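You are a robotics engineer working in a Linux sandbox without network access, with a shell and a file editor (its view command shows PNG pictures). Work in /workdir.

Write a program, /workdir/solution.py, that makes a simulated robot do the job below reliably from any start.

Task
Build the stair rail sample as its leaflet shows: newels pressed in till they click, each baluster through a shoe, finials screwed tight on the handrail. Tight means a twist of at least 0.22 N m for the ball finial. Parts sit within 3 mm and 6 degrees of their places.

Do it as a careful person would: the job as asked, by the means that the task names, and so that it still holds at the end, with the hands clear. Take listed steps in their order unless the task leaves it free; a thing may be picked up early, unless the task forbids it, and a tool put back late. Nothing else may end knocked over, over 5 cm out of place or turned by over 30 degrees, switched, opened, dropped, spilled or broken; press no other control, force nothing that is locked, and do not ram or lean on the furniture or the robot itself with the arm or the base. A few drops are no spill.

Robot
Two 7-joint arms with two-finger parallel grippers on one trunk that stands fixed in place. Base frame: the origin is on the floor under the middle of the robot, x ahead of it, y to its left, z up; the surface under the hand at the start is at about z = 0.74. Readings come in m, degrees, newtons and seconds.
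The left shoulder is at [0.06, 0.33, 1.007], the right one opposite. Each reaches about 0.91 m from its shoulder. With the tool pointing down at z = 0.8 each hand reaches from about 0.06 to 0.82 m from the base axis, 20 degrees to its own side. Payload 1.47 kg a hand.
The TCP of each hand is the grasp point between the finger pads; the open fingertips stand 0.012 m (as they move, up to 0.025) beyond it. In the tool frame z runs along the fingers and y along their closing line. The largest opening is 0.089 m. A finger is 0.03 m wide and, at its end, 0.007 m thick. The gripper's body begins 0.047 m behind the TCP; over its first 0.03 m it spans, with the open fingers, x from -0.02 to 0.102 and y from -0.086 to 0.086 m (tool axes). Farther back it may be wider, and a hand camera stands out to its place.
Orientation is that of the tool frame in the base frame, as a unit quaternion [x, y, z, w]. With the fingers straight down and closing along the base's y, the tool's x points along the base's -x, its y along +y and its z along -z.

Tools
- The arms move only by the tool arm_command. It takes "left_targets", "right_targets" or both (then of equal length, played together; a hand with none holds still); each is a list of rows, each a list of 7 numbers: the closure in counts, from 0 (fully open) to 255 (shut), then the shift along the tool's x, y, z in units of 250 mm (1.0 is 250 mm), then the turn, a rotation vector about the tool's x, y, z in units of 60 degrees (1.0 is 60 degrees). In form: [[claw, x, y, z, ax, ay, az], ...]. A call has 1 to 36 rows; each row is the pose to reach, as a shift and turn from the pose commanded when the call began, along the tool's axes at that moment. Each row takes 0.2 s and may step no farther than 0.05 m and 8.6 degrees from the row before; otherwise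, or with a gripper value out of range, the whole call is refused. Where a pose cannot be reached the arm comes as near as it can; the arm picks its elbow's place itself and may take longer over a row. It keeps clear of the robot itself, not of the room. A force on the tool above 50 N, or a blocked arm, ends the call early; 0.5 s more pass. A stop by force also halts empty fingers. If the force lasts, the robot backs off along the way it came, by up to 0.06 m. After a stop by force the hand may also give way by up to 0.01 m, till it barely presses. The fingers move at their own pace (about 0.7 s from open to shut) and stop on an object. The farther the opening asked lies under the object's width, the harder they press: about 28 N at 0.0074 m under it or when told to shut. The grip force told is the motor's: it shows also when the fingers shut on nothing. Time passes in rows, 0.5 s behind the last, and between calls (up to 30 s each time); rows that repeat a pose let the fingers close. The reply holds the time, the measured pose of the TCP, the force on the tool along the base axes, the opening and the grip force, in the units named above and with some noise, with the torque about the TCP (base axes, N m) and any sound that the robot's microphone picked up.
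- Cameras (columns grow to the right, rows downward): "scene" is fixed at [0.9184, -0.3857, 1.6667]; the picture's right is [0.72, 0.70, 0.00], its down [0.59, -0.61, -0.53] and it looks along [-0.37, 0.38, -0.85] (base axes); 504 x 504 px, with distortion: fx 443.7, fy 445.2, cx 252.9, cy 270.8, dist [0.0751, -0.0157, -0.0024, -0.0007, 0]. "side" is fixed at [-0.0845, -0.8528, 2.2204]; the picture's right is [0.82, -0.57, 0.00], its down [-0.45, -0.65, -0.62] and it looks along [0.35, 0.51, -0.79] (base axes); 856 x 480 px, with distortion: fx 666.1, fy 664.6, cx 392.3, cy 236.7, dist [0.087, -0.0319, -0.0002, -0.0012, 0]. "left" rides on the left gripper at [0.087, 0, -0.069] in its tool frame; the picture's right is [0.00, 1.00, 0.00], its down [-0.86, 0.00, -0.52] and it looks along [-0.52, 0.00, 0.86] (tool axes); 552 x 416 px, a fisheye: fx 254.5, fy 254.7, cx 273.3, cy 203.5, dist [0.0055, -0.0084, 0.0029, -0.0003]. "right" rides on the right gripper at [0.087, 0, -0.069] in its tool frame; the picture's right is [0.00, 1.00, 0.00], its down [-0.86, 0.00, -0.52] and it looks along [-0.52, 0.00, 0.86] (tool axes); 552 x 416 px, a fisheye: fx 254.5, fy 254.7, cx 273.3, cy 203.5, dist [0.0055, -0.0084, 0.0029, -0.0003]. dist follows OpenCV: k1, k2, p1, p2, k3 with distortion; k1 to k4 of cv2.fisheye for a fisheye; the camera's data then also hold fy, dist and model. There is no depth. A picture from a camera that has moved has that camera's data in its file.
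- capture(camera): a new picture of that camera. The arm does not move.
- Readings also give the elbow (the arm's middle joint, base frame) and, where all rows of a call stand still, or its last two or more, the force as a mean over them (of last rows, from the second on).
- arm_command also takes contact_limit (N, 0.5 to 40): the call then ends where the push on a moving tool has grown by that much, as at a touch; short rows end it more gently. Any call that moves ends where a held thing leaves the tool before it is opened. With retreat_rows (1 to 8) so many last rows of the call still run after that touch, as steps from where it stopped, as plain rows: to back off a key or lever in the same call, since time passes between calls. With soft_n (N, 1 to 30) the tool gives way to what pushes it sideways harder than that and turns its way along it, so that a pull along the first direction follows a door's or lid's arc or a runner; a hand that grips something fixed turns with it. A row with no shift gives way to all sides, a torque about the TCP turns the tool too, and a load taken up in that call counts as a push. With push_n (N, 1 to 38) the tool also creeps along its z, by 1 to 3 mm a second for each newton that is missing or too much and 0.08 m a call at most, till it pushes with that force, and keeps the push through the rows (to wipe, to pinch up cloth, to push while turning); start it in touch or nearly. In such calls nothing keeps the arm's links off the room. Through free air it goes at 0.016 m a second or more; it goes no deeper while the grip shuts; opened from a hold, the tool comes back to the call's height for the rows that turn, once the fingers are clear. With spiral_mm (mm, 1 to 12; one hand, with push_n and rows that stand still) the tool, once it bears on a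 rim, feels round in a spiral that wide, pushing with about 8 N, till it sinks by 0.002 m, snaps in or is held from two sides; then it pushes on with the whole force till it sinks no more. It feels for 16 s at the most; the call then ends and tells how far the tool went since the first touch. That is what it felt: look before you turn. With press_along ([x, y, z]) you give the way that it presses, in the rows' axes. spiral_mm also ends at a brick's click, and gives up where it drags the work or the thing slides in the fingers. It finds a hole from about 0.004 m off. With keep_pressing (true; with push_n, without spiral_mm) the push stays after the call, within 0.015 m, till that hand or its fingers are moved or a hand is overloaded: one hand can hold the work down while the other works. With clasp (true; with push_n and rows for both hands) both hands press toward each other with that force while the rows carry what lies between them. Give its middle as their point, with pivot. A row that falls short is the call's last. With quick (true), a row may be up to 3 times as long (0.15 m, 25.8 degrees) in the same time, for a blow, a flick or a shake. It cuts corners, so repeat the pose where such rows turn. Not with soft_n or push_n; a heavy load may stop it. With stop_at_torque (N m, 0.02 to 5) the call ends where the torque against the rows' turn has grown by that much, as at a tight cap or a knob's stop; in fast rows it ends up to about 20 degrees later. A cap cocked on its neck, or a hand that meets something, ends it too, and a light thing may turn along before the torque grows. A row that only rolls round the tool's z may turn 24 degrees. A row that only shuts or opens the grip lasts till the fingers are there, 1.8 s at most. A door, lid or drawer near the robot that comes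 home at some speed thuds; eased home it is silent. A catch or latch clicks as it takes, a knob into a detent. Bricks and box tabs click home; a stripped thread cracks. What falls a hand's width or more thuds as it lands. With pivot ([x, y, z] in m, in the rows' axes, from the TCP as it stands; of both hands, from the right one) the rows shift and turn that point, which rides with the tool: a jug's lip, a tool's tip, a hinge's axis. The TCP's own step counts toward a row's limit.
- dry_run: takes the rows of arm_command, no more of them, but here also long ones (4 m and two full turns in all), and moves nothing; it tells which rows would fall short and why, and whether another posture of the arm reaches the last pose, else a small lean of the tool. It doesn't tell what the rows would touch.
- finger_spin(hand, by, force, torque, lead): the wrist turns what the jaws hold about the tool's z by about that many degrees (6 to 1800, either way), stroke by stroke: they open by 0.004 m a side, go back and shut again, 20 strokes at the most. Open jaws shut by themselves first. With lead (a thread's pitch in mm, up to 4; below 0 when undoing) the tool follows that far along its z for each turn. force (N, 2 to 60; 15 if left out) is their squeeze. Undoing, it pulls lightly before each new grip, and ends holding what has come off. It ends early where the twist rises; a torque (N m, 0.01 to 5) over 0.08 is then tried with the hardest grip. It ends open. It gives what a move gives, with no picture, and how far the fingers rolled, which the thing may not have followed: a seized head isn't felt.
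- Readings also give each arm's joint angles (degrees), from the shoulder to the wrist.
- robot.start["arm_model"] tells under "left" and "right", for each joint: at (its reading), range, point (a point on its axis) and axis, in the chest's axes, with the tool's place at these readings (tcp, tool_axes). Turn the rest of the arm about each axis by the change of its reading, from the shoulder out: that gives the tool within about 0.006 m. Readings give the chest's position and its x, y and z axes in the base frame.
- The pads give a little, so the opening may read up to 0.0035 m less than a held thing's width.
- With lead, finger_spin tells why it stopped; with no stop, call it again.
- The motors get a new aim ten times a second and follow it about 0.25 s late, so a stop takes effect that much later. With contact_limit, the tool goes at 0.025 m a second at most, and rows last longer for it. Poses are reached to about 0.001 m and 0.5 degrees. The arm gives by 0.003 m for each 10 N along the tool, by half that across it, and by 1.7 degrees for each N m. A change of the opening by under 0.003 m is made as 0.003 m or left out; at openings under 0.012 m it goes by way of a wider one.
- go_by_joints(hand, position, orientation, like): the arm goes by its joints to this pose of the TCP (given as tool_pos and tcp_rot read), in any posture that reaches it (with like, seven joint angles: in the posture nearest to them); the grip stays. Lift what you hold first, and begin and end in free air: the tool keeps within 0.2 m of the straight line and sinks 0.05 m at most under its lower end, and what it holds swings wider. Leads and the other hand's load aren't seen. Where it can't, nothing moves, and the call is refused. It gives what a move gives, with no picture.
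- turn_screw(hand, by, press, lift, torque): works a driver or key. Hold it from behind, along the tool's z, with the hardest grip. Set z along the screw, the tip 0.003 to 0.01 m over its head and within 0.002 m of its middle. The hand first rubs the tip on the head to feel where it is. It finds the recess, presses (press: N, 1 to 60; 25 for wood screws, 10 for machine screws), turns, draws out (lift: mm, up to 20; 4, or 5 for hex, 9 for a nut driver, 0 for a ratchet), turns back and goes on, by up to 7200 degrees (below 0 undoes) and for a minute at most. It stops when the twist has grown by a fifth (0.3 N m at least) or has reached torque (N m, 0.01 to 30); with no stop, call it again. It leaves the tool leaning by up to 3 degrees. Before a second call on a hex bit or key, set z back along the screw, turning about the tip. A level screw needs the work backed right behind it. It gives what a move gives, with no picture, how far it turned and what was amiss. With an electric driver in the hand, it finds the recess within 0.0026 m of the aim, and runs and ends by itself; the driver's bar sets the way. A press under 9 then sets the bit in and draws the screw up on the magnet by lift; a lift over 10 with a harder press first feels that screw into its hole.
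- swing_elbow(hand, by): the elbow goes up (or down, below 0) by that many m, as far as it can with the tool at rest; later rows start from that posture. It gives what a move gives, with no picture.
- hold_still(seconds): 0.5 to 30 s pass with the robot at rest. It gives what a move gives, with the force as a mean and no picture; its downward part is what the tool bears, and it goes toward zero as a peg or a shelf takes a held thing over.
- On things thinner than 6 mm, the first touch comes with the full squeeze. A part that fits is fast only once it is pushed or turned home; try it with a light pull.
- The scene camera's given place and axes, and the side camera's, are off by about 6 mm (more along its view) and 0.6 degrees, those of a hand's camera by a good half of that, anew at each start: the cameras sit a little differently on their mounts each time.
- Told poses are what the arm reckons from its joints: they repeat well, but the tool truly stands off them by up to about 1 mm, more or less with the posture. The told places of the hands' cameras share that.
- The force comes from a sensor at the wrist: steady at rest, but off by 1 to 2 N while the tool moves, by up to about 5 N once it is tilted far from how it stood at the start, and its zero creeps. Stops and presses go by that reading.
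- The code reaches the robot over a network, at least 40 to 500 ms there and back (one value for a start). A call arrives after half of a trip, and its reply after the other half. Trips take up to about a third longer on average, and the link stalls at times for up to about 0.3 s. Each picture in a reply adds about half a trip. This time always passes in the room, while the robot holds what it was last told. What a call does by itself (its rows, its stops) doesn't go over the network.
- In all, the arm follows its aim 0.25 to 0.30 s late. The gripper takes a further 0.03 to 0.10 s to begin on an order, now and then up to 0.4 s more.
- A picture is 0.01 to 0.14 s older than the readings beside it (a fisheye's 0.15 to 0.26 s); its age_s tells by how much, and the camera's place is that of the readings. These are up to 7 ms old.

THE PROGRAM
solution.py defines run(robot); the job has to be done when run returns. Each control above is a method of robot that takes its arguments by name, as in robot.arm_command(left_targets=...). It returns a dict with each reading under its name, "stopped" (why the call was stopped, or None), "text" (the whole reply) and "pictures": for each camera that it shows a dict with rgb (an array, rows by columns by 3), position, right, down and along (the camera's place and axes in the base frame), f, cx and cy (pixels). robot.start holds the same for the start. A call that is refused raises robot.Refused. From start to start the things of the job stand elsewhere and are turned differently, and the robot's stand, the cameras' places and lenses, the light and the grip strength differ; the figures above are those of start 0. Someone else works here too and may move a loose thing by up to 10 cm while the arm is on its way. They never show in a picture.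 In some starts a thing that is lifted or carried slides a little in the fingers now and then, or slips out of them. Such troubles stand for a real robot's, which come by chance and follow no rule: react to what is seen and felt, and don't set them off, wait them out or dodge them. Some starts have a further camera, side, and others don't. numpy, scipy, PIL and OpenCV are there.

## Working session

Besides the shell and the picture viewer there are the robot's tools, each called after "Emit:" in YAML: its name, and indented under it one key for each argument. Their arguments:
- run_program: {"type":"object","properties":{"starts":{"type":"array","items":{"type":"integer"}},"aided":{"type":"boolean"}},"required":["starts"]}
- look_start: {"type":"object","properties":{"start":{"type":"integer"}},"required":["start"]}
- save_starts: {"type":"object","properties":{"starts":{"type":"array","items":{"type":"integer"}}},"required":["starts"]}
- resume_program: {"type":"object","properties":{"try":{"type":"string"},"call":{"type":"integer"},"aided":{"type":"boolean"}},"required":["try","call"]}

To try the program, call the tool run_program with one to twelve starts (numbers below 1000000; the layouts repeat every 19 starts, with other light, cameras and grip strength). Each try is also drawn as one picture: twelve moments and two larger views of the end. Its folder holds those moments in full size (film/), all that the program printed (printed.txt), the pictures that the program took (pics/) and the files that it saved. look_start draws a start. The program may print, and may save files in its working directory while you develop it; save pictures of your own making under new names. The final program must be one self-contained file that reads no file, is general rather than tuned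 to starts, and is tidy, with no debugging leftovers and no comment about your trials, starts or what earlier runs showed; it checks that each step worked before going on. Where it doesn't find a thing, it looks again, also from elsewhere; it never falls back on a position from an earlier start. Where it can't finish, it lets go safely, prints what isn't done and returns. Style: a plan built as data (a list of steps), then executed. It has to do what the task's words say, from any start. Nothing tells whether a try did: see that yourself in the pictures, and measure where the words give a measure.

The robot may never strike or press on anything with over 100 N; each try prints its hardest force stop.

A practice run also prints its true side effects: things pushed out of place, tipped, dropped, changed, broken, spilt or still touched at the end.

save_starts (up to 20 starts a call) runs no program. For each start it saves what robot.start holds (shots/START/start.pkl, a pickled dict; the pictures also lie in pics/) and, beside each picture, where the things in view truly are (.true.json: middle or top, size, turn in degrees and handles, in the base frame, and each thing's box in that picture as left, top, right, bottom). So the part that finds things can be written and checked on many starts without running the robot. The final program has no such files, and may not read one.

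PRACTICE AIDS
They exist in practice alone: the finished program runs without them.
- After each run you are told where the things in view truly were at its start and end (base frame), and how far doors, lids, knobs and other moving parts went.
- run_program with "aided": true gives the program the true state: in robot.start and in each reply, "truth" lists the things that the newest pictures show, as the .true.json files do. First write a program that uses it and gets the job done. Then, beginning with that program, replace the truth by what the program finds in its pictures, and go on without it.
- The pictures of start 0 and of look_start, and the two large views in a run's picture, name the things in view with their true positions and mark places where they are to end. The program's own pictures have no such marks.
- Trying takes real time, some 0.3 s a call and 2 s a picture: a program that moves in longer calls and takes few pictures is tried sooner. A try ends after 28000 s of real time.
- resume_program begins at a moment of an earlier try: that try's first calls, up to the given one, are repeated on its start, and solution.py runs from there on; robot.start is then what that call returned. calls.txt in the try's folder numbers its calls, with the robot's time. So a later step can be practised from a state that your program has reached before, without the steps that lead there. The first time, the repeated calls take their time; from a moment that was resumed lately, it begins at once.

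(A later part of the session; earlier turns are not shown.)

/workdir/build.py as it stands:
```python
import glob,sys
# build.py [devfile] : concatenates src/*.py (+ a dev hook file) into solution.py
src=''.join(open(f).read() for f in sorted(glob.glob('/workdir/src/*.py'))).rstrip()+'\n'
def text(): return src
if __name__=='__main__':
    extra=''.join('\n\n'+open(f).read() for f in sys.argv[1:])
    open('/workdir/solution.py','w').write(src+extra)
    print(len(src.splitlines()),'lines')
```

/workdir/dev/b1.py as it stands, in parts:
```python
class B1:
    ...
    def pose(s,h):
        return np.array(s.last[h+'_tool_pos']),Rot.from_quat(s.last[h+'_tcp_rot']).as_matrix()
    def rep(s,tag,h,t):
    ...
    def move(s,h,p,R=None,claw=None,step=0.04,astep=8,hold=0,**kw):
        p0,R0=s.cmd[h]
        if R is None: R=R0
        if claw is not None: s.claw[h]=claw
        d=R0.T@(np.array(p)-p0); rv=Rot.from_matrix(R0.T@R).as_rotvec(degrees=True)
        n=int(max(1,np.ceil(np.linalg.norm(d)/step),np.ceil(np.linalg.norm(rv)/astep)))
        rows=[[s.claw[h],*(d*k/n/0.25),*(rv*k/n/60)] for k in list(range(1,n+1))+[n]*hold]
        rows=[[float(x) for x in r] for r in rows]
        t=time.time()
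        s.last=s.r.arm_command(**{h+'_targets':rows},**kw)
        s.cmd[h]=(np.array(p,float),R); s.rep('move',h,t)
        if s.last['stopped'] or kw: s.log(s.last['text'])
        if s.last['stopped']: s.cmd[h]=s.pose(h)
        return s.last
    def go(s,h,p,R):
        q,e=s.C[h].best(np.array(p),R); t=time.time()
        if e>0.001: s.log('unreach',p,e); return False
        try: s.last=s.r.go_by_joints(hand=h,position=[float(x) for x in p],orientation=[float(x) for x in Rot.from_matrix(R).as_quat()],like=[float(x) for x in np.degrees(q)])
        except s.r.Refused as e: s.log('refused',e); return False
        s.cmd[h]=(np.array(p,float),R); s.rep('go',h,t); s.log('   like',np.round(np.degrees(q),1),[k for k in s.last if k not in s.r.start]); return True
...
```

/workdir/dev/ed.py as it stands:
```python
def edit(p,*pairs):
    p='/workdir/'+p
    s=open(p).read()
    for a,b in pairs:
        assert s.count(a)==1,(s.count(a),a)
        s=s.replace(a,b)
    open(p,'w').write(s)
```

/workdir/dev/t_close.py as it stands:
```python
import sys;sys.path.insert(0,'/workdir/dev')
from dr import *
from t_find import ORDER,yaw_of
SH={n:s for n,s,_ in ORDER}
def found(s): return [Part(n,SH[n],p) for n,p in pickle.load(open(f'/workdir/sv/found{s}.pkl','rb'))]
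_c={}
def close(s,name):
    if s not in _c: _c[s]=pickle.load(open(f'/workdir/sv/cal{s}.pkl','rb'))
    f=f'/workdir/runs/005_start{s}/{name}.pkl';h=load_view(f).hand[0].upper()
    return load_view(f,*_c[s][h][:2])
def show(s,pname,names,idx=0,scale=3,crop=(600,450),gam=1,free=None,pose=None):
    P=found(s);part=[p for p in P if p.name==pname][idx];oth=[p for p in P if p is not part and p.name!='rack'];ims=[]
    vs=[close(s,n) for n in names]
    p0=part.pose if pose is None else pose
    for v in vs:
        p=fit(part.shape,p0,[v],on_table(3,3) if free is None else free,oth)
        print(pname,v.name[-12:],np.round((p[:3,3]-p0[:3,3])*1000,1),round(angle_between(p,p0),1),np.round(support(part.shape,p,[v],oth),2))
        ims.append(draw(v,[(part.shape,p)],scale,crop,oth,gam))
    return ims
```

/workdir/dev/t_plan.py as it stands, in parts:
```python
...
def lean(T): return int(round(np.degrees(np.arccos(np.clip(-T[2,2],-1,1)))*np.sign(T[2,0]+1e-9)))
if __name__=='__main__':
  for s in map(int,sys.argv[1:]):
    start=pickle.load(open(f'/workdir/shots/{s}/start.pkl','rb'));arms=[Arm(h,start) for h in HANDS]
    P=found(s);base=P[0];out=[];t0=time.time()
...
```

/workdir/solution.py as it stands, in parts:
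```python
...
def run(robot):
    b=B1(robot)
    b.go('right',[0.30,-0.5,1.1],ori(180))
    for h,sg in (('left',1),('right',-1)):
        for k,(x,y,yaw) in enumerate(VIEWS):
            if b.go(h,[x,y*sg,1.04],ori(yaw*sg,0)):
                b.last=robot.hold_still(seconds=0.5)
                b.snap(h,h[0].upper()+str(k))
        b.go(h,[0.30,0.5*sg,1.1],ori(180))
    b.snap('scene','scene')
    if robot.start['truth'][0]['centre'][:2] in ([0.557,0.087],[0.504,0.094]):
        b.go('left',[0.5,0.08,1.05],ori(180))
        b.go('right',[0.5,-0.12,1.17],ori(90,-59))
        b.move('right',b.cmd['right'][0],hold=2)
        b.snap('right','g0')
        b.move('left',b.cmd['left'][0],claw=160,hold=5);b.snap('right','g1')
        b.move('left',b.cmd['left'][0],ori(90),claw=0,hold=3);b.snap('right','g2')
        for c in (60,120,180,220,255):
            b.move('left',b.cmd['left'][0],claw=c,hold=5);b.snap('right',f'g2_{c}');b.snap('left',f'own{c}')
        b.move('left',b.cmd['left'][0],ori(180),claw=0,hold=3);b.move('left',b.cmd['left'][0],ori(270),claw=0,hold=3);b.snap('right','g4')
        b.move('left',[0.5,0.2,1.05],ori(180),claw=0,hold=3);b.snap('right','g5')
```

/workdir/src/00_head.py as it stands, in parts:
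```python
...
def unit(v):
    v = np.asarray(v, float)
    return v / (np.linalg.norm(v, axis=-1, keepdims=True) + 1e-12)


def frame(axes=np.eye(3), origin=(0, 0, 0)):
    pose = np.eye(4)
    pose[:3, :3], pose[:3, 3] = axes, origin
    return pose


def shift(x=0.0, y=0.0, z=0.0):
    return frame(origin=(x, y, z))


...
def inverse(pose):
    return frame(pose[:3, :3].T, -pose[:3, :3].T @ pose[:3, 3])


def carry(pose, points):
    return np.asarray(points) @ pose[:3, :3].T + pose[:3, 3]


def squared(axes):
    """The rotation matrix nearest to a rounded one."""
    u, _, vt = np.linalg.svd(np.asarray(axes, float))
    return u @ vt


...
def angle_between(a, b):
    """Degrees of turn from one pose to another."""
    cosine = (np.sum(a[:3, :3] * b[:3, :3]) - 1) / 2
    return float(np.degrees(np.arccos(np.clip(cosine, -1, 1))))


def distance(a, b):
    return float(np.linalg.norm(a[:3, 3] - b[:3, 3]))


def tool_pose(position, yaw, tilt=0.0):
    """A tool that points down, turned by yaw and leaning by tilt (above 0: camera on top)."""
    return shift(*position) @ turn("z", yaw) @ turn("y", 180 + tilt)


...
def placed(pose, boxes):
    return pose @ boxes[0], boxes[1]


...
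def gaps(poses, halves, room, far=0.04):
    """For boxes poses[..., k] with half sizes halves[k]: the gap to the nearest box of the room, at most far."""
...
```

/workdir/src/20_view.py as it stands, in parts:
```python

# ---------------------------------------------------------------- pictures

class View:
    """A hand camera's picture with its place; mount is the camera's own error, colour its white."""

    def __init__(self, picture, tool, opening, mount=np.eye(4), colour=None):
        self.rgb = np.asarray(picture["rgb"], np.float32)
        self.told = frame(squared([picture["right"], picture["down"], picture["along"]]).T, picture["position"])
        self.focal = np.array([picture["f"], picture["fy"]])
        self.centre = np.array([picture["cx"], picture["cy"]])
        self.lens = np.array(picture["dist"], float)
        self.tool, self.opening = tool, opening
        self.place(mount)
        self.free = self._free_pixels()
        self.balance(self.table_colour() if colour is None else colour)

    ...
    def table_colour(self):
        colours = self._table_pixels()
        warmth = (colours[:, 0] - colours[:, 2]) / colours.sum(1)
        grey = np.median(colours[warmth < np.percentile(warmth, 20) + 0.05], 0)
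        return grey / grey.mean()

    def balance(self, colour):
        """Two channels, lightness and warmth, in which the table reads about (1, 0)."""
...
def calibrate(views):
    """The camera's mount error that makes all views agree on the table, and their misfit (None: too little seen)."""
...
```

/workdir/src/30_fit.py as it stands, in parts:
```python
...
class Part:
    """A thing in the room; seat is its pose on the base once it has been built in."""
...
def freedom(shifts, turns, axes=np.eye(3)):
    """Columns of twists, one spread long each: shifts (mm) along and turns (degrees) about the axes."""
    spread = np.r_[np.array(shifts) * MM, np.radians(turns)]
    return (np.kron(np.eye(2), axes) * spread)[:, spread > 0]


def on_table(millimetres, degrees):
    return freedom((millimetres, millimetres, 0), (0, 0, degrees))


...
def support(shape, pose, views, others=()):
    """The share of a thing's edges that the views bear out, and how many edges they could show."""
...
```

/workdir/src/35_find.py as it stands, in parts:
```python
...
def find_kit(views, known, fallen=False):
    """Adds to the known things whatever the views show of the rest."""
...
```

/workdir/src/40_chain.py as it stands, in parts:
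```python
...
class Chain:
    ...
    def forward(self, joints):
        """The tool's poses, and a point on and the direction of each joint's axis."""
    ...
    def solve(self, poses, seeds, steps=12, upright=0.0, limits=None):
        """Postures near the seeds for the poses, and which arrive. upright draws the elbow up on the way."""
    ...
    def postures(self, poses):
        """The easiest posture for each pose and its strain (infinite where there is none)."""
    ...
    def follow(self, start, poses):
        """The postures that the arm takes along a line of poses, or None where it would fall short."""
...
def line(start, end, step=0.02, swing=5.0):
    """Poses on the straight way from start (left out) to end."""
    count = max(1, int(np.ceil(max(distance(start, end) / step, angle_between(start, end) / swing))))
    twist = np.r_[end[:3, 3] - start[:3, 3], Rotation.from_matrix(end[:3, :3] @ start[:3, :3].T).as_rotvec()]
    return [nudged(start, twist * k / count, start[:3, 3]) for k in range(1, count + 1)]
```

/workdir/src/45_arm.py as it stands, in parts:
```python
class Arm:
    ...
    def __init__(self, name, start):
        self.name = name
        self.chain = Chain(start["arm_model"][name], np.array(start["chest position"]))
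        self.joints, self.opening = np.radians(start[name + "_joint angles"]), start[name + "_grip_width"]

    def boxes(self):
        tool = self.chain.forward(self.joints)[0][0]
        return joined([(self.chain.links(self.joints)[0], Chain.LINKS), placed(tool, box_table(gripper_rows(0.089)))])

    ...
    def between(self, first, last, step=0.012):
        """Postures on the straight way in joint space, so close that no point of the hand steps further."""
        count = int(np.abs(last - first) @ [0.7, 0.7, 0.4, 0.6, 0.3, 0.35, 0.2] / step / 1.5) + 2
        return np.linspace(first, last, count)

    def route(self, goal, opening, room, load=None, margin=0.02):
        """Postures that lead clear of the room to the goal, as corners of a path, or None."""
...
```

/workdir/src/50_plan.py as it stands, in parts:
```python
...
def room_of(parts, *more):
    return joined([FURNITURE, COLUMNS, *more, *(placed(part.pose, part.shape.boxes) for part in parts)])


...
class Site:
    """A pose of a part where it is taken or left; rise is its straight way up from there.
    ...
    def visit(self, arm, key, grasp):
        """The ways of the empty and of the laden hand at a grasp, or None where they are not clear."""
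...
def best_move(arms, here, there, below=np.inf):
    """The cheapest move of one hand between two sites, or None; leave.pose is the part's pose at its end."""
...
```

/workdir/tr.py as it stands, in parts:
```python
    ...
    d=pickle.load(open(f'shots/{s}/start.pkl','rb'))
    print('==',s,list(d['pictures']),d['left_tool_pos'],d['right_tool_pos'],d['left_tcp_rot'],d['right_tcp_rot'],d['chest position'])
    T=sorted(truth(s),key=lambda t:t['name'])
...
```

```bash
cd /workdir; python3 - <<'EOF'
import sys;sys.path.insert(0,'/workdir/dev')
from ed import edit
edit('src/20_view.py',('''class View:
    """A hand camera's''','''def told_pose(picture):
    return frame(squared([picture["right"], picture["down"], picture["along"]]).T, picture["position"])


class View:
    """A hand camera's'''),
('''frame(squared([picture["right"], picture["down"], picture["along"]]).T, picture["position"])
        self.focal''','''told_pose(picture)
        self.focal'''))
EOF
cat > src/60_hand.py <<'EOF'

# ---------------------------------------------------------------- moving the hands

class Trouble(Exception):
    """Something did not go as planned; a fresh look and another try may mend it."""


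WIDEST = 0.0889


class Hand(Arm):
    """An arm at work: sends its moves, keeps its readings and takes its pictures."""

    def __init__(self, robot, name):
        super().__init__(name, robot.start)
        self.robot, self.side = robot, 1 if name == "left" else -1
        self.claw, self.mount, self.colour, self.held, self.grip = 0, np.eye(4), None, None, None
        self.note(robot.start)
        self.camera = inverse(self.tool) @ told_pose(robot.start["pictures"][name])

    def note(self, reply):
        def reading(key):
            return reply[f"{self.name}_{key}"]
        self.tool = frame(Rotation.from_quat(reading("tcp_rot")).as_matrix(), reading("tool_pos"))
        self.joints, self.opening = np.radians(reading("joint angles")), reading("grip_width")
        self.force, self.torque = np.array(reading("force")), np.array(reading("wrist_torque"))
        self.stopped, self.text = reply.get("stopped"), reply.get("text", "")
        if self.held:
            self.held.pose = self.tool @ self.grip

    def play(self, poses, rest=0, **options):
        """Runs through the poses, a row each, and tells whether it came to the end."""
        poses, start = [*poses, *[poses[-1]] * rest], self.tool
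        for first in range(0, len(poses), 36):
            steps = inverse(start) @ np.array(poses[first:first + 36])
            rows = np.c_[np.full(len(steps), self.claw), steps[:, :3, 3] / 0.25,
                         Rotation.from_matrix(steps[:, :3, :3]).as_rotvec(degrees=True) / 60]
            self.note(self.robot.arm_command(**{self.name + "_targets": rows.tolist()}, **options))
            if self.stopped:
                return False
            start = start @ steps[-1]
        return True

    def move(self, pose, step=0.015, rest=0, **options):
        return self.play(line(self.tool, pose, step), rest, **options)

    def press(self, newtons, rows=3, **options):
        """Pushes straight down where the hand stands."""
        return self.play([self.tool] * rows, push_n=newtons, press_along=(-self.tool[2, :3]).tolist(), **options)

    def open_to(self, opening):
        claw = int(np.clip(round(255 * (1 - opening / WIDEST)), 0, 255))
        if claw != self.claw:
            self.claw = claw
            self.play([self.tool])

    def wait(self, seconds=0.5):
        self.note(self.robot.hold_still(seconds=seconds))

    def go(self, tool, joints):
        """One leg in joint space; where that is refused, the same way in rows."""
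        try:
            self.note(self.robot.go_by_joints(
                hand=self.name, position=tool[:3, 3].tolist(),
                orientation=Rotation.from_matrix(tool[:3, :3]).as_quat().tolist(), like=np.degrees(joints).tolist()))
        except self.robot.Refused:
            self.play([*self.chain.forward(self.between(self.joints, joints, 0.025))[0][1:-1], tool])
        if self.stopped or distance(self.tool, tool) > 0.008:
            raise Trouble(f"the {self.name} hand did not get through: {self.stopped}")

    def travel(self, stop, room):
        load = self.held and placed(self.grip, self.held.shape.boxes)
        corners = self.route(stop.joints, self.opening, room, load)
        if corners is None:
            raise Trouble(f"no clear way for the {self.name} hand")
        for joints in corners[1:-1]:
            self.go(self.chain.forward(joints)[0][0], joints)
        self.go(*stop)

    def look(self):
        self.wait()
        picture = self.robot.capture(camera=self.name)["pictures"][self.name]
        self.tool = told_pose(picture) @ inverse(self.camera)
        if self.held:
            self.held.pose = self.tool @ self.grip
        return View(picture, self.tool, self.opening, self.mount, self.colour)
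EOF
cat > src/70_work.py <<'EOF'

# ---------------------------------------------------------------- the work

SURVEY = [(0.60, 0.36, 20), (0.66, 0.28, 90), (0.45, 0.30, 90), (0.58, 0.10, 180),
          (0.62, 0.42, 180), (0.66, 0.35, 270), (0.55, 0.12, 270), (0.45, 0.42, 270)]


def seat_at(x, z):
    return shift(x * MM, 0, z * MM)


class Workshop:
    """The two hands and what they know of the things on the table."""

    def __init__(self, robot):
        self.hands = [Hand(robot, name) for name in HANDS]
        self.parts = []

    def named(self, name):
        return [part for part in self.parts if part.name == name]

    def without(self, *parts):
        return [part for part in self.parts if part not in parts]

    def other(self, hand):
        return self.hands[hand is self.hands[0]]

    def stop_at(self, hand, tool):
        joints, strain = hand.chain.postures(tool[None])
        return Stop(tool, joints[0]) if np.isfinite(strain[0]) else None

    def travel(self, hand, stop):
        hand.travel(stop, room_of(self.without(hand.held), self.other(hand).boxes()))

    def park(self, hand):
        tool = tool_pose((0.30, 0.5 * hand.side, 1.1), 180)
        if distance(hand.tool, tool) > 0.02:
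            self.travel(hand, self.stop_at(hand, tool))

    def survey(self):
        views = []
        for hand in self.hands:
            self.park(self.other(hand))
            own = []
            for x, y, yaw in SURVEY:
                hand.go(*self.stop_at(hand, tool_pose((x, y * hand.side, 1.04), yaw * hand.side)))
                own.append(hand.look())
            hand.colour = np.median([view.table_colour() for view in own], 0)
            for view in own:
                view.balance(hand.colour)
            hand.mount, _ = calibrate(own)
            views += own
        find_kit(views, self.parts)

    def refit(self, part, views, free, pivot=None, search=True):
        others = self.without(part)
        pose = fit(part.shape, part.pose, views, free, others, pivot, search)
        return pose, support(part.shape, pose, views, others)[0]

    def settle_base(self, views):
        base = self.named("base")[0]
        base.pose, _ = self.refit(base, views, on_table(2.5, 0.7))
        for part in self.parts:
            if part.seat is not None:
                part.pose = base.pose @ part.seat

    def take(self, hand, part, visit):
        grasp = inverse(visit.pose) @ visit.tool
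        self.park(self.other(hand))
        hand.open_to(visit.opening)
        self.travel(hand, visit.outside)
        part.pose, share = self.refit(part, [hand.look()], on_table(2.5, 2.5))
        tool = part.pose @ grasp
        hand.move(tool @ inverse(visit.tool) @ visit.outside.tool)
        if not hand.move(tool, 0.004, contact_limit=8):
            raise Trouble(f"the hand met something on its way to the {part.name}")
        hand.open_to(0)
        if abs(hand.opening - HANDLING[part.shape].width + 0.001) > 0.003:
            raise Trouble(f"the {part.name} is not in the hand")
        part.pose, share = self.refit(part, [hand.look()], on_table(1.5, 2), search=False)
        hand.held, hand.grip = part, inverse(hand.tool) @ part.pose
        hand.move(visit.raised.tool @ inverse(visit.tool) @ hand.tool, 0.01)

    def measure_grip(self, hand, views):
        part = hand.held
        part.pose, share = self.refit(part, views, freedom((1.5, 0.4, 1.5), (0.5, 2, 0.5), hand.tool[:3, :3]),
                                      hand.tool[:3, 3])
        hand.grip = inverse(hand.tool) @ part.pose

    def release(self, hand, visit):
        hand.held = None
        hand.open_to(visit.opening)
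        hand.move(hand.tool @ inverse(visit.tool) @ visit.outside.tool, 0.01)

    def build_in(self, name, seat):
        base, move, chosen = self.named("base")[0], None, None
        for part in self.named(name):
            if part.seat is None:
                handling, others = HANDLING[part.shape], self.without(part)
                there = Site(part.shape, shift(z=handling.slide) @ base.pose @ seat, others,
                             handling.hover - handling.slide)
                found = best_move(self.hands, Site(part.shape, part.pose, others, 0.045), there,
                                  move.cost if move else np.inf)
                if found:
                    move, chosen = found, part
        if not move:
            raise Trouble(f"no way to move the {name}")
        hand, part, handling = move.arm, chosen, HANDLING[chosen.shape]
        seat = shift(z=-handling.slide) @ inverse(base.pose) @ move.leave.pose
        self.take(hand, part, move.take)
        self.travel(hand, move.leave.raised)
        for height in (handling.hover, handling.entry + 0.005):
            views = [hand.look()]
            self.measure_grip(hand, views)
            self.settle_base(views)
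            goal = base.pose @ seat @ inverse(hand.grip)
            hand.move(shift(z=height - 0.002) @ goal, 0.005)
        hand.move(shift(z=handling.slide - 0.002) @ goal, 0.002, contact_limit=6)
        if hand.tool[2, 3] - goal[2, 3] > handling.slide + 0.003:
            hand.press(12, spiral_mm=4)
        self.release(hand, move.leave)
        part.seat, part.pose = seat, base.pose @ seat
        self.refit(part, [hand.look()], freedom((1, 1, 3), (2, 2, 2)))
        return part


PLAN = [("shoe rail", 0, 32), *[("shoe", x, 48) for x in BALUSTER_HOLES],
        *[(kind + " baluster", x, 8) for kind, x in zip(("twisted", "knuckle", "knuckle", "twisted"), BALUSTER_HOLES)],
        ("white newel", -170, 10), ("oak newel", 170, 10)]


def run(robot):
    shop = Workshop(robot)
    shop.survey()
    for name, x, z in PLAN:
        shop.build_in(name, seat_at(x, z))
EOF
cat > dev/mkhook.py <<'EOF'
# writes dev/cache_hook.py: cached survey results for starts 0..18 (dev only)
import sys;sys.path.insert(0,'/workdir/dev')
from t_close import *
out={}
for s in range(19):
    st=pickle.load(open(f'/workdir/shots/{s}/start.pkl','rb'));cal=pickle.load(open(f'/workdir/sv/cal{s}.pkl','rb'))
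    key=str(np.round(st['pictures']['scene']['position'],3).tolist())+str(st['left_tool_pos'])
    out[key]=(s,[(np.round(cal[h][0],6)[:3].tolist(),np.round(cal[h][1],4).tolist()) for h in 'LR'],[(p.name,np.round(p.pose,5)[:3].tolist()) for p in found(s)])
open('/workdir/dev/cache_hook.py','w').write('CACHE='+repr(out)+'''
def _cached(self):
    st=self.hands[0].robot.start
    key=str(np.round(st['pictures']['scene']['position'],3).tolist())+str(st['left_tool_pos'])
    if key not in CACHE: return _real_survey(self)
    s,cal,parts=CACHE[key]
    sh={n:x for n,x,_ in KIT}; sh.update({'twisted baluster':TWISTED,'knuckle baluster':KNUCKLE})
    full=lambda m:frame(squared(np.array(m)[:,:3]),np.array(m)[:,3])
    for h,(m,c) in zip(self.hands,cal): h.mount,h.colour=full(m),np.array(c)
    self.parts+=[Part(n,sh[n],full(p)) for n,p in parts]
_real_survey=Workshop.survey; Workshop.survey=_cached
''')
print(len(out))
EOF
python3 dev/mkhook.py
cat > dev/log_hook.py <<'EOF'
# dev only: logs every call, fit and picture
import pickle,time,traceback,re
_LOG=open('log.txt','w');_S={'n':0,'t':0,'truth':None,'shop':None}
np.set_printoptions(suppress=True,linewidth=200,precision=2)
def log(*a): print(f"[{_S['n']} {_S['t']:.0f}s]",*a,file=_LOG,flush=True)
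class _Robot:
    def __init__(s,r): s._r=r; s.start=r.start; s.Refused=r.Refused; s.pics=0
    def __getattr__(s,name):
        f=getattr(s._r,name)
        def call(**kw):
            try: r=f(**kw)
            except s.Refused as e: log('REFUSED',name,e); raise
            _S['n']+=1; _S['t']=r.get('time_s',_S['t'])
            if name=='capture':
                s.pics+=1; _S['pic']=r['pictures'][kw['camera']]; _S['truth']=r.get('truth'); return r
            if name=='hold_still' and kw['seconds']<=0.5: return r
            h=kw.get('hand') or ('left' if 'left_targets' in kw else 'right')
            opt={k:v for k,v in kw.items() if k not in('hand','left_targets','right_targets','position','orientation','like','press_along')}
            extra=[l for l in r['text'].splitlines() if not re.match(r'(time_s|left_|right_|chest|truth)',l)]
            if name=='dry_run': log(name,r['text']); return r
            rows=kw.get(h+'_targets')
            info=f"{len(rows)}r c{rows[-1][0]:.0f} d{np.array(rows[-1][1:4])*250} a{np.linalg.norm(rows[-1][4:])*60:.1f}" if rows else ''
            if name=='go_by_joints': info=f"dJ{np.abs(np.array(r[h+'_joint angles'])-kw['like']).max():.0f} J{np.round(r[h+'_joint angles']).astype(int)}"
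            log(name[:3],h[0],info,opt or '','p',np.array(r[h+'_tool_pos'])*1000,'F',r[h+'_force'],'w',r[h+'_grip_width'],'STOP '+str(r['stopped']) if r['stopped'] else '',*extra)
            return r
        return call
_look=Hand.look
def _look2(self):
    v=_look(self);shop=_S['shop'];v.n=_S['n']
    pic={k:x for k,x in _S['pic'].items()}
    pic['rgb']=cv2.imencode('.png',np.asarray(pic['rgb'],np.uint8))[1]
    pickle.dump(dict(pic=pic,hand=self.name,tool=self.tool,opening=self.opening,mount=self.mount,colour=self.colour,truth=_S['truth'],joints=[h.joints for h in shop.hands],
        parts=[(p.name,p.pose,p.seat,p is self.held) for p in shop.parts]),open(f"v{_S['n']:04d}.pkl",'wb'))
    log('look',self.name[0]);return v
Hand.look=_look2
def _truth(part,pose):
    T=[t for t in _S['truth'] or [] if part.name.split()[-1] in t['name'].split()[-1:]]
    if not T: return ''
    m=carry(pose,part.shape.middle);t=min(T,key=lambda t:np.linalg.norm(m-t['centre']))
    yaw=np.degrees(np.arctan2(pose[1,0],pose[0,0]))
    return f"vs truth {(m-t['centre'])*1000} yaw {(yaw-t['yaw']+45)%90-45:.1f} tilt {np.degrees(np.arccos(np.clip(pose[2,2],-1,1))):.1f}/{t['tilt']}"
_refit=Workshop.refit
def _refit2(self,part,views,free,*a,**k):
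    before=part.pose;pose,share=_refit(self,part,views,free,*a,**k)
    log('   fit',part.name,'moved',(carry(pose,part.shape.middle)-carry(before,part.shape.middle))*1000,f'{angle_between(pose,before):.1f}deg share {share:.2f}',_truth(part,pose))
    return pose,share
Workshop.refit=_refit2
def _trace(cls,name):
    f=getattr(cls,name)
    def g(self,*a,**k):
        log('==',name,*[getattr(x,'name',x) for x in a if isinstance(x,(str,Part,Hand))]);t=time.process_time()
        try: return f(self,*a,**k)
        except Trouble as e: log('TROUBLE in',name,e); raise
    setattr(cls,name,g)
for _n in TRACE if 'TRACE' in globals() else ('build_in','take','release','park'):
    if hasattr(Workshop,_n): _trace(Workshop,_n)
_init=Workshop.__init__
def _init2(self,robot): _init(self,robot); _S['shop']=self
Workshop.__init__=_init2
_run=run
def run(robot):
    try: _run(_Robot(robot))
    except Exception as e: log(traceback.format_exc()); print('EXC',repr(e))
    log('end cpu',time.process_time())
EOF
cat > dev/t_route.py <<'EOF'
# offline: a fake robot that only does kinematics, to test planning and routes
import sys;sys.path.insert(0,'/workdir/dev')
from t_close import *
class Fake:
    class Refused(Exception): pass
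    def __init__(s,n):
        s.start=pickle.load(open(f'/workdir/shots/{n}/start.pkl','rb'));s.arms={h:Arm(h,s.start) for h in HANDS};s.t=0;s.legs=0;s.w={h:0.0889 for h in HANDS};s.shop=None
    def reply(s):
        r={'stopped':None,'text':''}
        for h,a in s.arms.items():
            T=a.chain.forward(a.joints)[0][0]
            r.update({h+'_tool_pos':T[:3,3],h+'_tcp_rot':Rotation.from_matrix(T[:3,:3]).as_quat(),h+'_joint angles':np.degrees(a.joints),h+'_grip_width':s.w[h],h+'_force':[0,0,0],h+'_wrist_torque':[0,0,0]})
        return r
    def hold_still(s,seconds): s.t+=seconds+.8; return s.reply()
    def go_by_joints(s,hand,position,orientation,like):
        a=s.arms[hand];q,ok=a.chain.solve(frame(Rotation.from_quat(orientation).as_matrix(),position),np.radians(like));assert ok[0]
        P=a.chain.forward(np.linspace(a.joints,q[0],30))[0][:,:3,3];d=unit(P[-1]-P[0]);off=np.linalg.norm(np.cross(P-P[0],d),axis=1).max();sink=min(P[0,2],P[-1,2])-P[:,2].min()
        if off>0.19 or sink>0.045: print('   wide leg',round(off,2),round(sink,3))
        s.t+=1.2+np.degrees(np.abs(q[0]-a.joints).max())/60;s.legs+=1;a.joints=q[0];return s.reply()
    def arm_command(s,**k):
        h='left' if 'left_targets' in k else 'right';a=s.arms[h];rows=np.array(k[h+'_targets']);T=a.chain.forward(a.joints)[0][0]
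        q=a.chain.follow(a.joints,[T@frame(Rotation.from_rotvec(r[4:]*60,degrees=True).as_matrix(),r[1:4]*.25) for r in rows])
        if q is None: print('   falls short')
        else: a.joints=q[-1]
        s.t+=len(rows)*.2+.8;s.w[h]=0.0889*(1-rows[-1,0]/255)
        if rows[-1,0]==255:
            p=min([p for p in s.shop.parts if p.shape in HANDLING],key=lambda p:gaps(T[None],np.full(3,1e-4),placed(p.pose,p.shape.boxes),.1)[0]);s.w[h]=HANDLING[p.shape].width-.001
        return s.reply()
def fake_shop(n):
    r=Fake(n);shop=Workshop(r);r.shop=shop;shop.parts=found(n);return r,shop
Hand.look=lambda s:s.wait()
Workshop.refit=lambda s,part,*a,**k:(part.pose,0.7)
if __name__=='__main__':
  for n in map(int,sys.argv[1:]):
    r,shop=fake_shop(n);t=time.time()
    for name,x,z in PLAN:
        try: shop.build_in(name,seat_at(x,z))
        except Trouble as e:
            print('  ',name,e)
            for h in shop.hands: h.held=None
            p=[p for p in shop.named(name) if p.seat is None][0];p.seat=seat_at(x,z);p.pose=shop.parts[0].pose@p.seat
    print(n,'sim',round(r.t),'legs',r.legs,'cpu',round(time.time()-t),flush=True)
EOF
export OMP_NUM_THREADS=1 OPENBLAS_NUM_THREADS=1; (python3 dev/t_route.py 1 3 5 > /tmp/a.txt 2>&1 &  python3 dev/t_route.py 4 6 7 > /tmp/b.txt 2>&1; wait); cat /tmp/a.txt /tmp/b.txt
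```

```text
19
   wide leg 0.2 0.0
   wide leg 0.23 0.0
1 sim 368 legs 46 cpu 15
   wide leg 0.21 0.0
3 sim 360 legs 46 cpu 14
5 sim 365 legs 49 cpu 16
   wide leg 0.2 0.0
   oak newel no clear way for the left hand
4 sim 326 legs 42 cpu 14
   wide leg 0.21 0.0
6 sim 358 legs 45 cpu 16
   wide leg 0.25 0.0
7 sim 357 legs 42 cpu 15
```

```bash
cd /workdir; python3 - <<'EOF'
import sys;sys.path.insert(0,'/workdir/dev')
from ed import edit
edit('src/60_hand.py',('''        """One leg in joint space; where that is refused, the same way in rows."""
        try:
''','''        """One leg in joint space, halved where it bows far out; where it is refused, the same way in rows."""
        way = np.linspace(self.joints, joints, 11)
        tools = self.chain.forward(way)[0]
        places = tools[:, :3, 3]
        if np.linalg.norm(places - np.linspace(*places[[0, -1]], 11), axis=1).max() > 0.16 \\
                or places[:, 2].min() < places[[0, -1], 2].min() - 0.035:
            self.go(tools[5], way[5])
            return self.go(tool, joints)
        try:
'''))
EOF
python3 build.py dev/cache_hook.py dev/log_hook.py
```

```text
1408 lines
```

Emit:
run_program:
  starts: [1,3,5,6,7,10]
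  aided: true

```text
start 1: the program ran to its end; ended at 570 s after 269 calls; force stops 0; side effects: none; picture: runs/008_start1/film.png
truly, at the start (base frame, m): oak sample base middle [0.551, 0.058, 0.763], turned -91.0 degrees; oak shoe rail middle [0.676, 0.086, 0.748], turned -93.0 degrees; iron shoe middle [0.579, -0.354, 0.751], turned 69.0 degrees; twisted baluster middle [0.559, -0.246, 0.843], turned -98.0 degrees; iron shoe middle [0.758, -0.123, 0.751], turned 114.0 degrees; knuckle baluster middle [0.5, -0.238, 0.843], turned -98.0 degrees; iron shoe middle [0.407, -0.26, 0.751], turned -151.0 degrees; knuckle baluster middle [0.619, -0.254, 0.843], turned -98.0 degrees; iron shoe middle [0.764, -0.354, 0.751], turned 42.0 degrees; twisted baluster middle [0.678, -0.263, 0.843], turned -98.0 degrees; white newel skirt middle [0.594, 0.587, 0.753], turned -115.0 degrees; oak newel skirt middle [0.738, 0.505, 0.753], turned -15.0 degrees; oak handrail middle [0.445, 0.08, 0.76], turned -90.0 degrees; white newel middle [0.386, 0.328, 0.761], turned 83.0 degrees; oak newel middle [0.669, 0.27, 0.856], turned 134.0 degrees; ball finial middle [0.619, 0.464, 0.757], turned -61.0 degrees
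truly, at the end (base frame, m): oak sample base middle [0.551, 0.058, 0.763], turned -91.0 degrees; oak shoe rail middle [0.56, 0.058, 0.78], turned -91.0 degrees; iron shoe middle [0.56, 0.092, 0.799], turned 88.0 degrees; twisted baluster middle [0.656, -0.041, 0.772], turned -87.0 degrees; iron shoe middle [0.484, -0.033, 0.782], turned 90.0 degrees; knuckle baluster middle [0.56, 0.024, 0.845], turned -92.0 degrees; iron shoe middle [0.559, 0.024, 0.799], turned -92.0 degrees; knuckle baluster middle [0.56, 0.092, 0.845], turned -92.0 degrees; iron shoe middle [0.492, 0.176, 0.783], turned -143.0 degrees; twisted baluster middle [0.659, 0.158, 0.772], turned -91.0 degrees; white newel skirt middle [0.594, 0.587, 0.753], turned -115.0 degrees; oak newel skirt middle [0.738, 0.505, 0.753], turned -15.0 degrees; oak handrail middle [0.445, 0.08, 0.76], turned -90.0 degrees; white newel middle [0.563, 0.228, 0.868], turned 179.0 degrees; oak newel middle [0.557, -0.112, 0.868], turned 179.0 degrees; ball finial middle [0.619, 0.464, 0.757], turned -61.0 degrees

start 3: the program ran to its end; ended at 46 s after 31 calls; force stops 0; side effects: none; picture: runs/008_start3/film.png
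truly, at the start (base frame, m): oak sample base middle [0.503, 0.081, 0.763], turned -91.0 degrees; oak shoe rail middle [0.625, 0.079, 0.748], turned -91.0 degrees; iron shoe middle [0.649, -0.107, 0.751], turned -137.0 degrees; twisted baluster middle [0.502, -0.209, 0.843], turned -87.0 degrees; iron shoe middle [0.806, -0.262, 0.751], turned 2.0 degrees; knuckle baluster middle [0.442, -0.212, 0.843], turned -87.0 degrees; iron shoe middle [0.475, -0.305, 0.751], turned -123.0 degrees; knuckle baluster middle [0.562, -0.206, 0.843], turned -87.0 degrees; iron shoe middle [0.716, -0.266, 0.751], turned -25.0 degrees; twisted baluster middle [0.621, -0.203, 0.843], turned -87.0 degrees; white newel skirt middle [0.5, 0.49, 0.753], turned -61.0 degrees; oak newel skirt middle [0.704, 0.544, 0.753], turned 46.0 degrees; oak handrail middle [0.392, 0.07, 0.76], turned -92.0 degrees; white newel middle [0.419, 0.345, 0.856], turned -119.0 degrees; oak newel middle [0.706, 0.352, 0.761], turned 57.0 degrees; ball finial middle [0.411, 0.453, 0.757], turned 63.0 degrees
truly, at the end (base frame, m): oak sample base middle [0.502, 0.08, 0.763], turned -91.0 degrees; oak shoe rail middle [0.51, 0.08, 0.78], turned -90.0 degrees; iron shoe middle [0.605, -0.135, 0.751], turned -135.0 degrees; twisted baluster middle [0.502, -0.209, 0.843], turned -87.0 degrees; iron shoe middle [0.806, -0.262, 0.751], turned 2.0 degrees; knuckle baluster middle [0.442, -0.212, 0.843], turned -87.0 degrees; iron shoe middle [0.475, -0.305, 0.751], turned -123.0 degrees; knuckle baluster middle [0.562, -0.206, 0.843], turned -87.0 degrees; iron shoe middle [0.716, -0.266, 0.751], turned -25.0 degrees; twisted baluster middle [0.621, -0.203, 0.843], turned -87.0 degrees; white newel skirt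 middle [0.5, 0.49, 0.753], turned -61.0 degrees; oak newel skirt middle [0.704, 0.544, 0.753], turned 46.0 degrees; oak handrail middle [0.392, 0.07, 0.76], turned -92.0 degrees; white newel middle [0.419, 0.345, 0.856], turned -119.0 degrees; oak newel middle [0.706, 0.352, 0.761], turned 57.0 degrees; ball finial middle [0.411, 0.453, 0.757], turned 63.0 degrees
EXC Trouble('the shoe is not in the hand')

start 5: the program ran to its end; ended at 489 s after 265 calls; force stops 0; side effects: none; picture: runs/008_start5/film.png
truly, at the start (base frame, m): oak sample base middle [0.464, -0.095, 0.763], turned -87.0 degrees; oak shoe rail middle [0.578, -0.168, 0.748], turned -93.0 degrees; iron shoe middle [0.374, -0.475, 0.751], turned 91.0 degrees; twisted baluster middle [0.445, -0.372, 0.843], turned -85.0 degrees; iron shoe middle [0.516, -0.454, 0.751], turned 146.0 degrees; knuckle baluster middle [0.385, -0.378, 0.843], turned -85.0 degrees; iron shoe middle [0.47, -0.525, 0.751], turned 6.0 degrees; knuckle baluster middle [0.504, -0.367, 0.843], turned -85.0 degrees; iron shoe middle [0.594, -0.456, 0.751], turned 175.0 degrees; twisted baluster middle [0.564, -0.361, 0.843], turned -85.0 degrees; white newel skirt middle [0.7, 0.21, 0.753], turned -18.0 degrees; oak newel skirt middle [0.658, 0.385, 0.753], turned -53.0 degrees; oak handrail middle [0.334, -0.09, 0.76], turned 93.0 degrees; white newel middle [0.603, 0.113, 0.761], turned -105.0 degrees; oak newel middle [0.513, 0.334, 0.761], turned 142.0 degrees; ball finial middle [0.386, 0.345, 0.757], turned 100.0 degrees
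truly, at the end (base frame, m): oak sample base middle [0.464, -0.096, 0.763], turned -87.0 degrees; oak shoe rail middle [0.473, -0.096, 0.78], turned -87.0 degrees; iron shoe middle [0.478, -0.198, 0.799], turned 96.0 degrees; twisted baluster middle [0.478, -0.197, 0.845], turned -85.0 degrees; iron shoe middle [0.378, -0.122, 0.754], turned 5.0 degrees; knuckle baluster middle [0.613, -0.159, 0.762], turned -6.0 degrees; iron shoe middle [0.467, 0.005, 0.799], turned 2.0 degrees; knuckle baluster middle [0.471, -0.062, 0.845], turned -86.0 degrees; iron shoe middle [0.471, -0.062, 0.799], turned -86.0 degrees; twisted baluster middle [0.608, -0.077, 0.748], turned 56.0 degrees; white newel skirt middle [0.7, 0.21, 0.753], turned -18.0 degrees; oak newel skirt middle [0.658, 0.385, 0.753], turned -53.0 degrees; oak handrail middle [0.333, -0.09, 0.76], turned 93.0 degrees; white newel middle [0.464, 0.074, 0.868], turned 93.0 degrees; oak newel middle [0.481, -0.265, 0.868], turned -177.0 degrees; ball finial middle [0.386, 0.345, 0.757], turned 100.0 degrees

start 6: the program ran to its end; ended at 75 s after 55 calls; force stops 0; side effects: none; picture: runs/008_start6/film.png
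truly, at the start (base frame, m): oak sample base middle [0.448, 0.057, 0.763], turned -93.0 degrees; oak shoe rail middle [0.606, 0.083, 0.748], turned -101.0 degrees; iron shoe middle [0.617, -0.095, 0.751], turned -28.0 degrees; twisted baluster middle [0.544, -0.241, 0.843], turned -84.0 degrees; iron shoe middle [0.343, -0.204, 0.751], turned 178.0 degrees; knuckle baluster middle [0.484, -0.247, 0.843], turned -84.0 degrees; iron shoe middle [0.591, -0.325, 0.751], turned -62.0 degrees; knuckle baluster middle [0.603, -0.235, 0.843], turned -84.0 degrees; iron shoe middle [0.576, -0.39, 0.751], turned -56.0 degrees; twisted baluster middle [0.663, -0.23, 0.843], turned -84.0 degrees; white newel skirt middle [0.39, 0.548, 0.753], turned 99.0 degrees; oak newel skirt middle [0.525, 0.61, 0.753], turned 100.0 degrees; oak handrail middle [0.317, 0.239, 0.76], turned -95.0 degrees; white newel middle [0.652, 0.456, 0.856], turned 38.0 degrees; oak newel middle [0.676, 0.353, 0.761], turned 27.0 degrees; ball finial middle [0.317, 0.532, 0.757], turned -91.0 degrees
truly, at the end (base frame, m): oak sample base middle [0.448, 0.056, 0.763], turned -93.0 degrees; oak shoe rail middle [0.457, 0.055, 0.78], turned -93.0 degrees; iron shoe middle [0.464, 0.158, 0.799], turned -4.0 degrees; twisted baluster middle [0.544, -0.241, 0.843], turned -84.0 degrees; iron shoe middle [0.343, -0.204, 0.751], turned 178.0 degrees; knuckle baluster middle [0.484, -0.247, 0.843], turned -84.0 degrees; iron shoe middle [0.591, -0.325, 0.751], turned -62.0 degrees; knuckle baluster middle [0.603, -0.235, 0.843], turned -84.0 degrees; iron shoe middle [0.506, -0.345, 0.751], turned -54.0 degrees; twisted baluster middle [0.663, -0.23, 0.843], turned -84.0 degrees; white newel skirt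 middle [0.39, 0.548, 0.753], turned 99.0 degrees; oak newel skirt middle [0.525, 0.61, 0.753], turned 100.0 degrees; oak handrail middle [0.317, 0.239, 0.76], turned -95.0 degrees; white newel middle [0.652, 0.456, 0.856], turned 38.0 degrees; oak newel middle [0.676, 0.353, 0.761], turned 27.0 degrees; ball finial middle [0.317, 0.532, 0.757], turned -91.0 degrees
EXC Trouble('the shoe is not in the hand')

start 7: the program ran to its end; ended at 328 s after 222 calls; force stops 0; side effects: sr newel0 is still touched; picture: runs/008_start7/film.png
truly, at the start (base frame, m): oak sample base middle [0.516, -0.02, 0.763], turned -90.0 degrees; oak shoe rail middle [0.673, -0.026, 0.748], turned -107.0 degrees; iron shoe middle [0.386, -0.443, 0.751], turned 35.0 degrees; twisted baluster middle [0.416, -0.318, 0.843], turned -79.0 degrees; iron shoe middle [0.728, -0.329, 0.751], turned -162.0 degrees; knuckle baluster middle [0.357, -0.33, 0.843], turned -79.0 degrees; iron shoe middle [0.638, -0.396, 0.751], turned -115.0 degrees; knuckle baluster middle [0.475, -0.307, 0.843], turned -79.0 degrees; iron shoe middle [0.679, -0.454, 0.751], turned 160.0 degrees; twisted baluster middle [0.533, -0.295, 0.843], turned -79.0 degrees; white newel skirt middle [0.483, 0.462, 0.753], turned -148.0 degrees; oak newel skirt middle [0.4, 0.31, 0.753], turned -99.0 degrees; oak handrail middle [0.33, 0.009, 0.76], turned -90.0 degrees; white newel middle [0.604, 0.375, 0.856], turned 170.0 degrees; oak newel middle [0.694, 0.259, 0.761], turned -92.0 degrees; ball finial middle [0.631, 0.166, 0.757], turned 61.0 degrees
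truly, at the end (base frame, m): oak sample base middle [0.516, -0.021, 0.763], turned -90.0 degrees; oak shoe rail middle [0.524, -0.021, 0.78], turned -90.0 degrees; iron shoe middle [0.524, -0.123, 0.799], turned 91.0 degrees; twisted baluster middle [0.525, -0.122, 0.845], turned -89.0 degrees; iron shoe middle [0.523, 0.075, 0.799], turned -90.0 degrees; knuckle baluster middle [0.525, -0.054, 0.845], turned -91.0 degrees; iron shoe middle [0.524, -0.054, 0.799], turned -91.0 degrees; knuckle baluster middle [0.525, 0.013, 0.845], turned -90.0 degrees; iron shoe middle [0.525, 0.013, 0.799], turned 179.0 degrees; twisted baluster middle [0.522, 0.14, 0.797], turned 1.0 degrees; white newel skirt middle [0.483, 0.462, 0.753], turned -148.0 degrees; oak newel skirt middle [0.4, 0.31, 0.753], turned -99.0 degrees; oak handrail middle [0.33, 0.009, 0.76], turned -90.0 degrees; white newel middle [0.529, 0.15, 0.921], turned 89.0 degrees; oak newel middle [0.694, 0.259, 0.761], turned -92.0 degrees; ball finial middle [0.631, 0.166, 0.757], turned 61.0 degrees
EXC Trouble('the left hand did not get through: None')

start 10: the program ran to its end; ended at 427 s after 241 calls; force stops 0; side effects: none; picture: runs/008_start10/film.png
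truly, at the start (base frame, m): oak sample base middle [0.51, 0.005, 0.763], turned -94.0 degrees; oak shoe rail middle [0.628, 0.003, 0.748], turned -88.0 degrees; iron shoe middle [0.513, -0.34, 0.751], turned 122.0 degrees; twisted baluster middle [0.471, -0.266, 0.843], turned -90.0 degrees; iron shoe middle [0.704, -0.266, 0.751], turned 20.0 degrees; knuckle baluster middle [0.411, -0.266, 0.843], turned -90.0 degrees; iron shoe middle [0.525, -0.42, 0.751], turned -60.0 degrees; knuckle baluster middle [0.531, -0.266, 0.843], turned -90.0 degrees; iron shoe middle [0.462, -0.457, 0.751], turned -33.0 degrees; twisted baluster middle [0.591, -0.266, 0.843], turned -90.0 degrees; white newel skirt middle [0.396, 0.449, 0.753], turned 37.0 degrees; oak newel skirt middle [0.503, 0.413, 0.753], turned -80.0 degrees; oak handrail middle [0.391, 0.006, 0.76], turned -91.0 degrees; white newel middle [0.651, 0.229, 0.856], turned -176.0 degrees; oak newel middle [0.629, 0.434, 0.765], turned -2.0 degrees; ball finial middle [0.436, 0.329, 0.757], turned -146.0 degrees
truly, at the end (base frame, m): oak sample base middle [0.51, 0.005, 0.763], turned -94.0 degrees; oak shoe rail middle [0.519, 0.004, 0.78], turned -94.0 degrees; iron shoe middle [0.509, -0.097, 0.799], turned 169.0 degrees; twisted baluster middle [0.585, -0.132, 0.77], turned 176.0 degrees; iron shoe middle [0.573, 0.101, 0.787], turned 85.0 degrees; knuckle baluster middle [0.517, -0.03, 0.845], turned -95.0 degrees; iron shoe middle [0.52, 0.038, 0.799], turned -4.0 degrees; knuckle baluster middle [0.521, 0.038, 0.845], turned -94.0 degrees; iron shoe middle [0.517, -0.029, 0.799], turned -5.0 degrees; twisted baluster middle [0.638, 0.096, 0.769], turned -94.0 degrees; white newel skirt middle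 [0.396, 0.449, 0.753], turned 37.0 degrees; oak newel skirt middle [0.503, 0.413, 0.753], turned -80.0 degrees; oak handrail middle [0.391, 0.006, 0.76], turned -91.0 degrees; white newel middle [0.531, 0.173, 0.868], turned -94.0 degrees; oak newel middle [0.629, 0.434, 0.765], turned -2.0 degrees; ball finial middle [0.436, 0.329, 0.757], turned -146.0 degrees
EXC Trouble('no clear way for the left hand')
```

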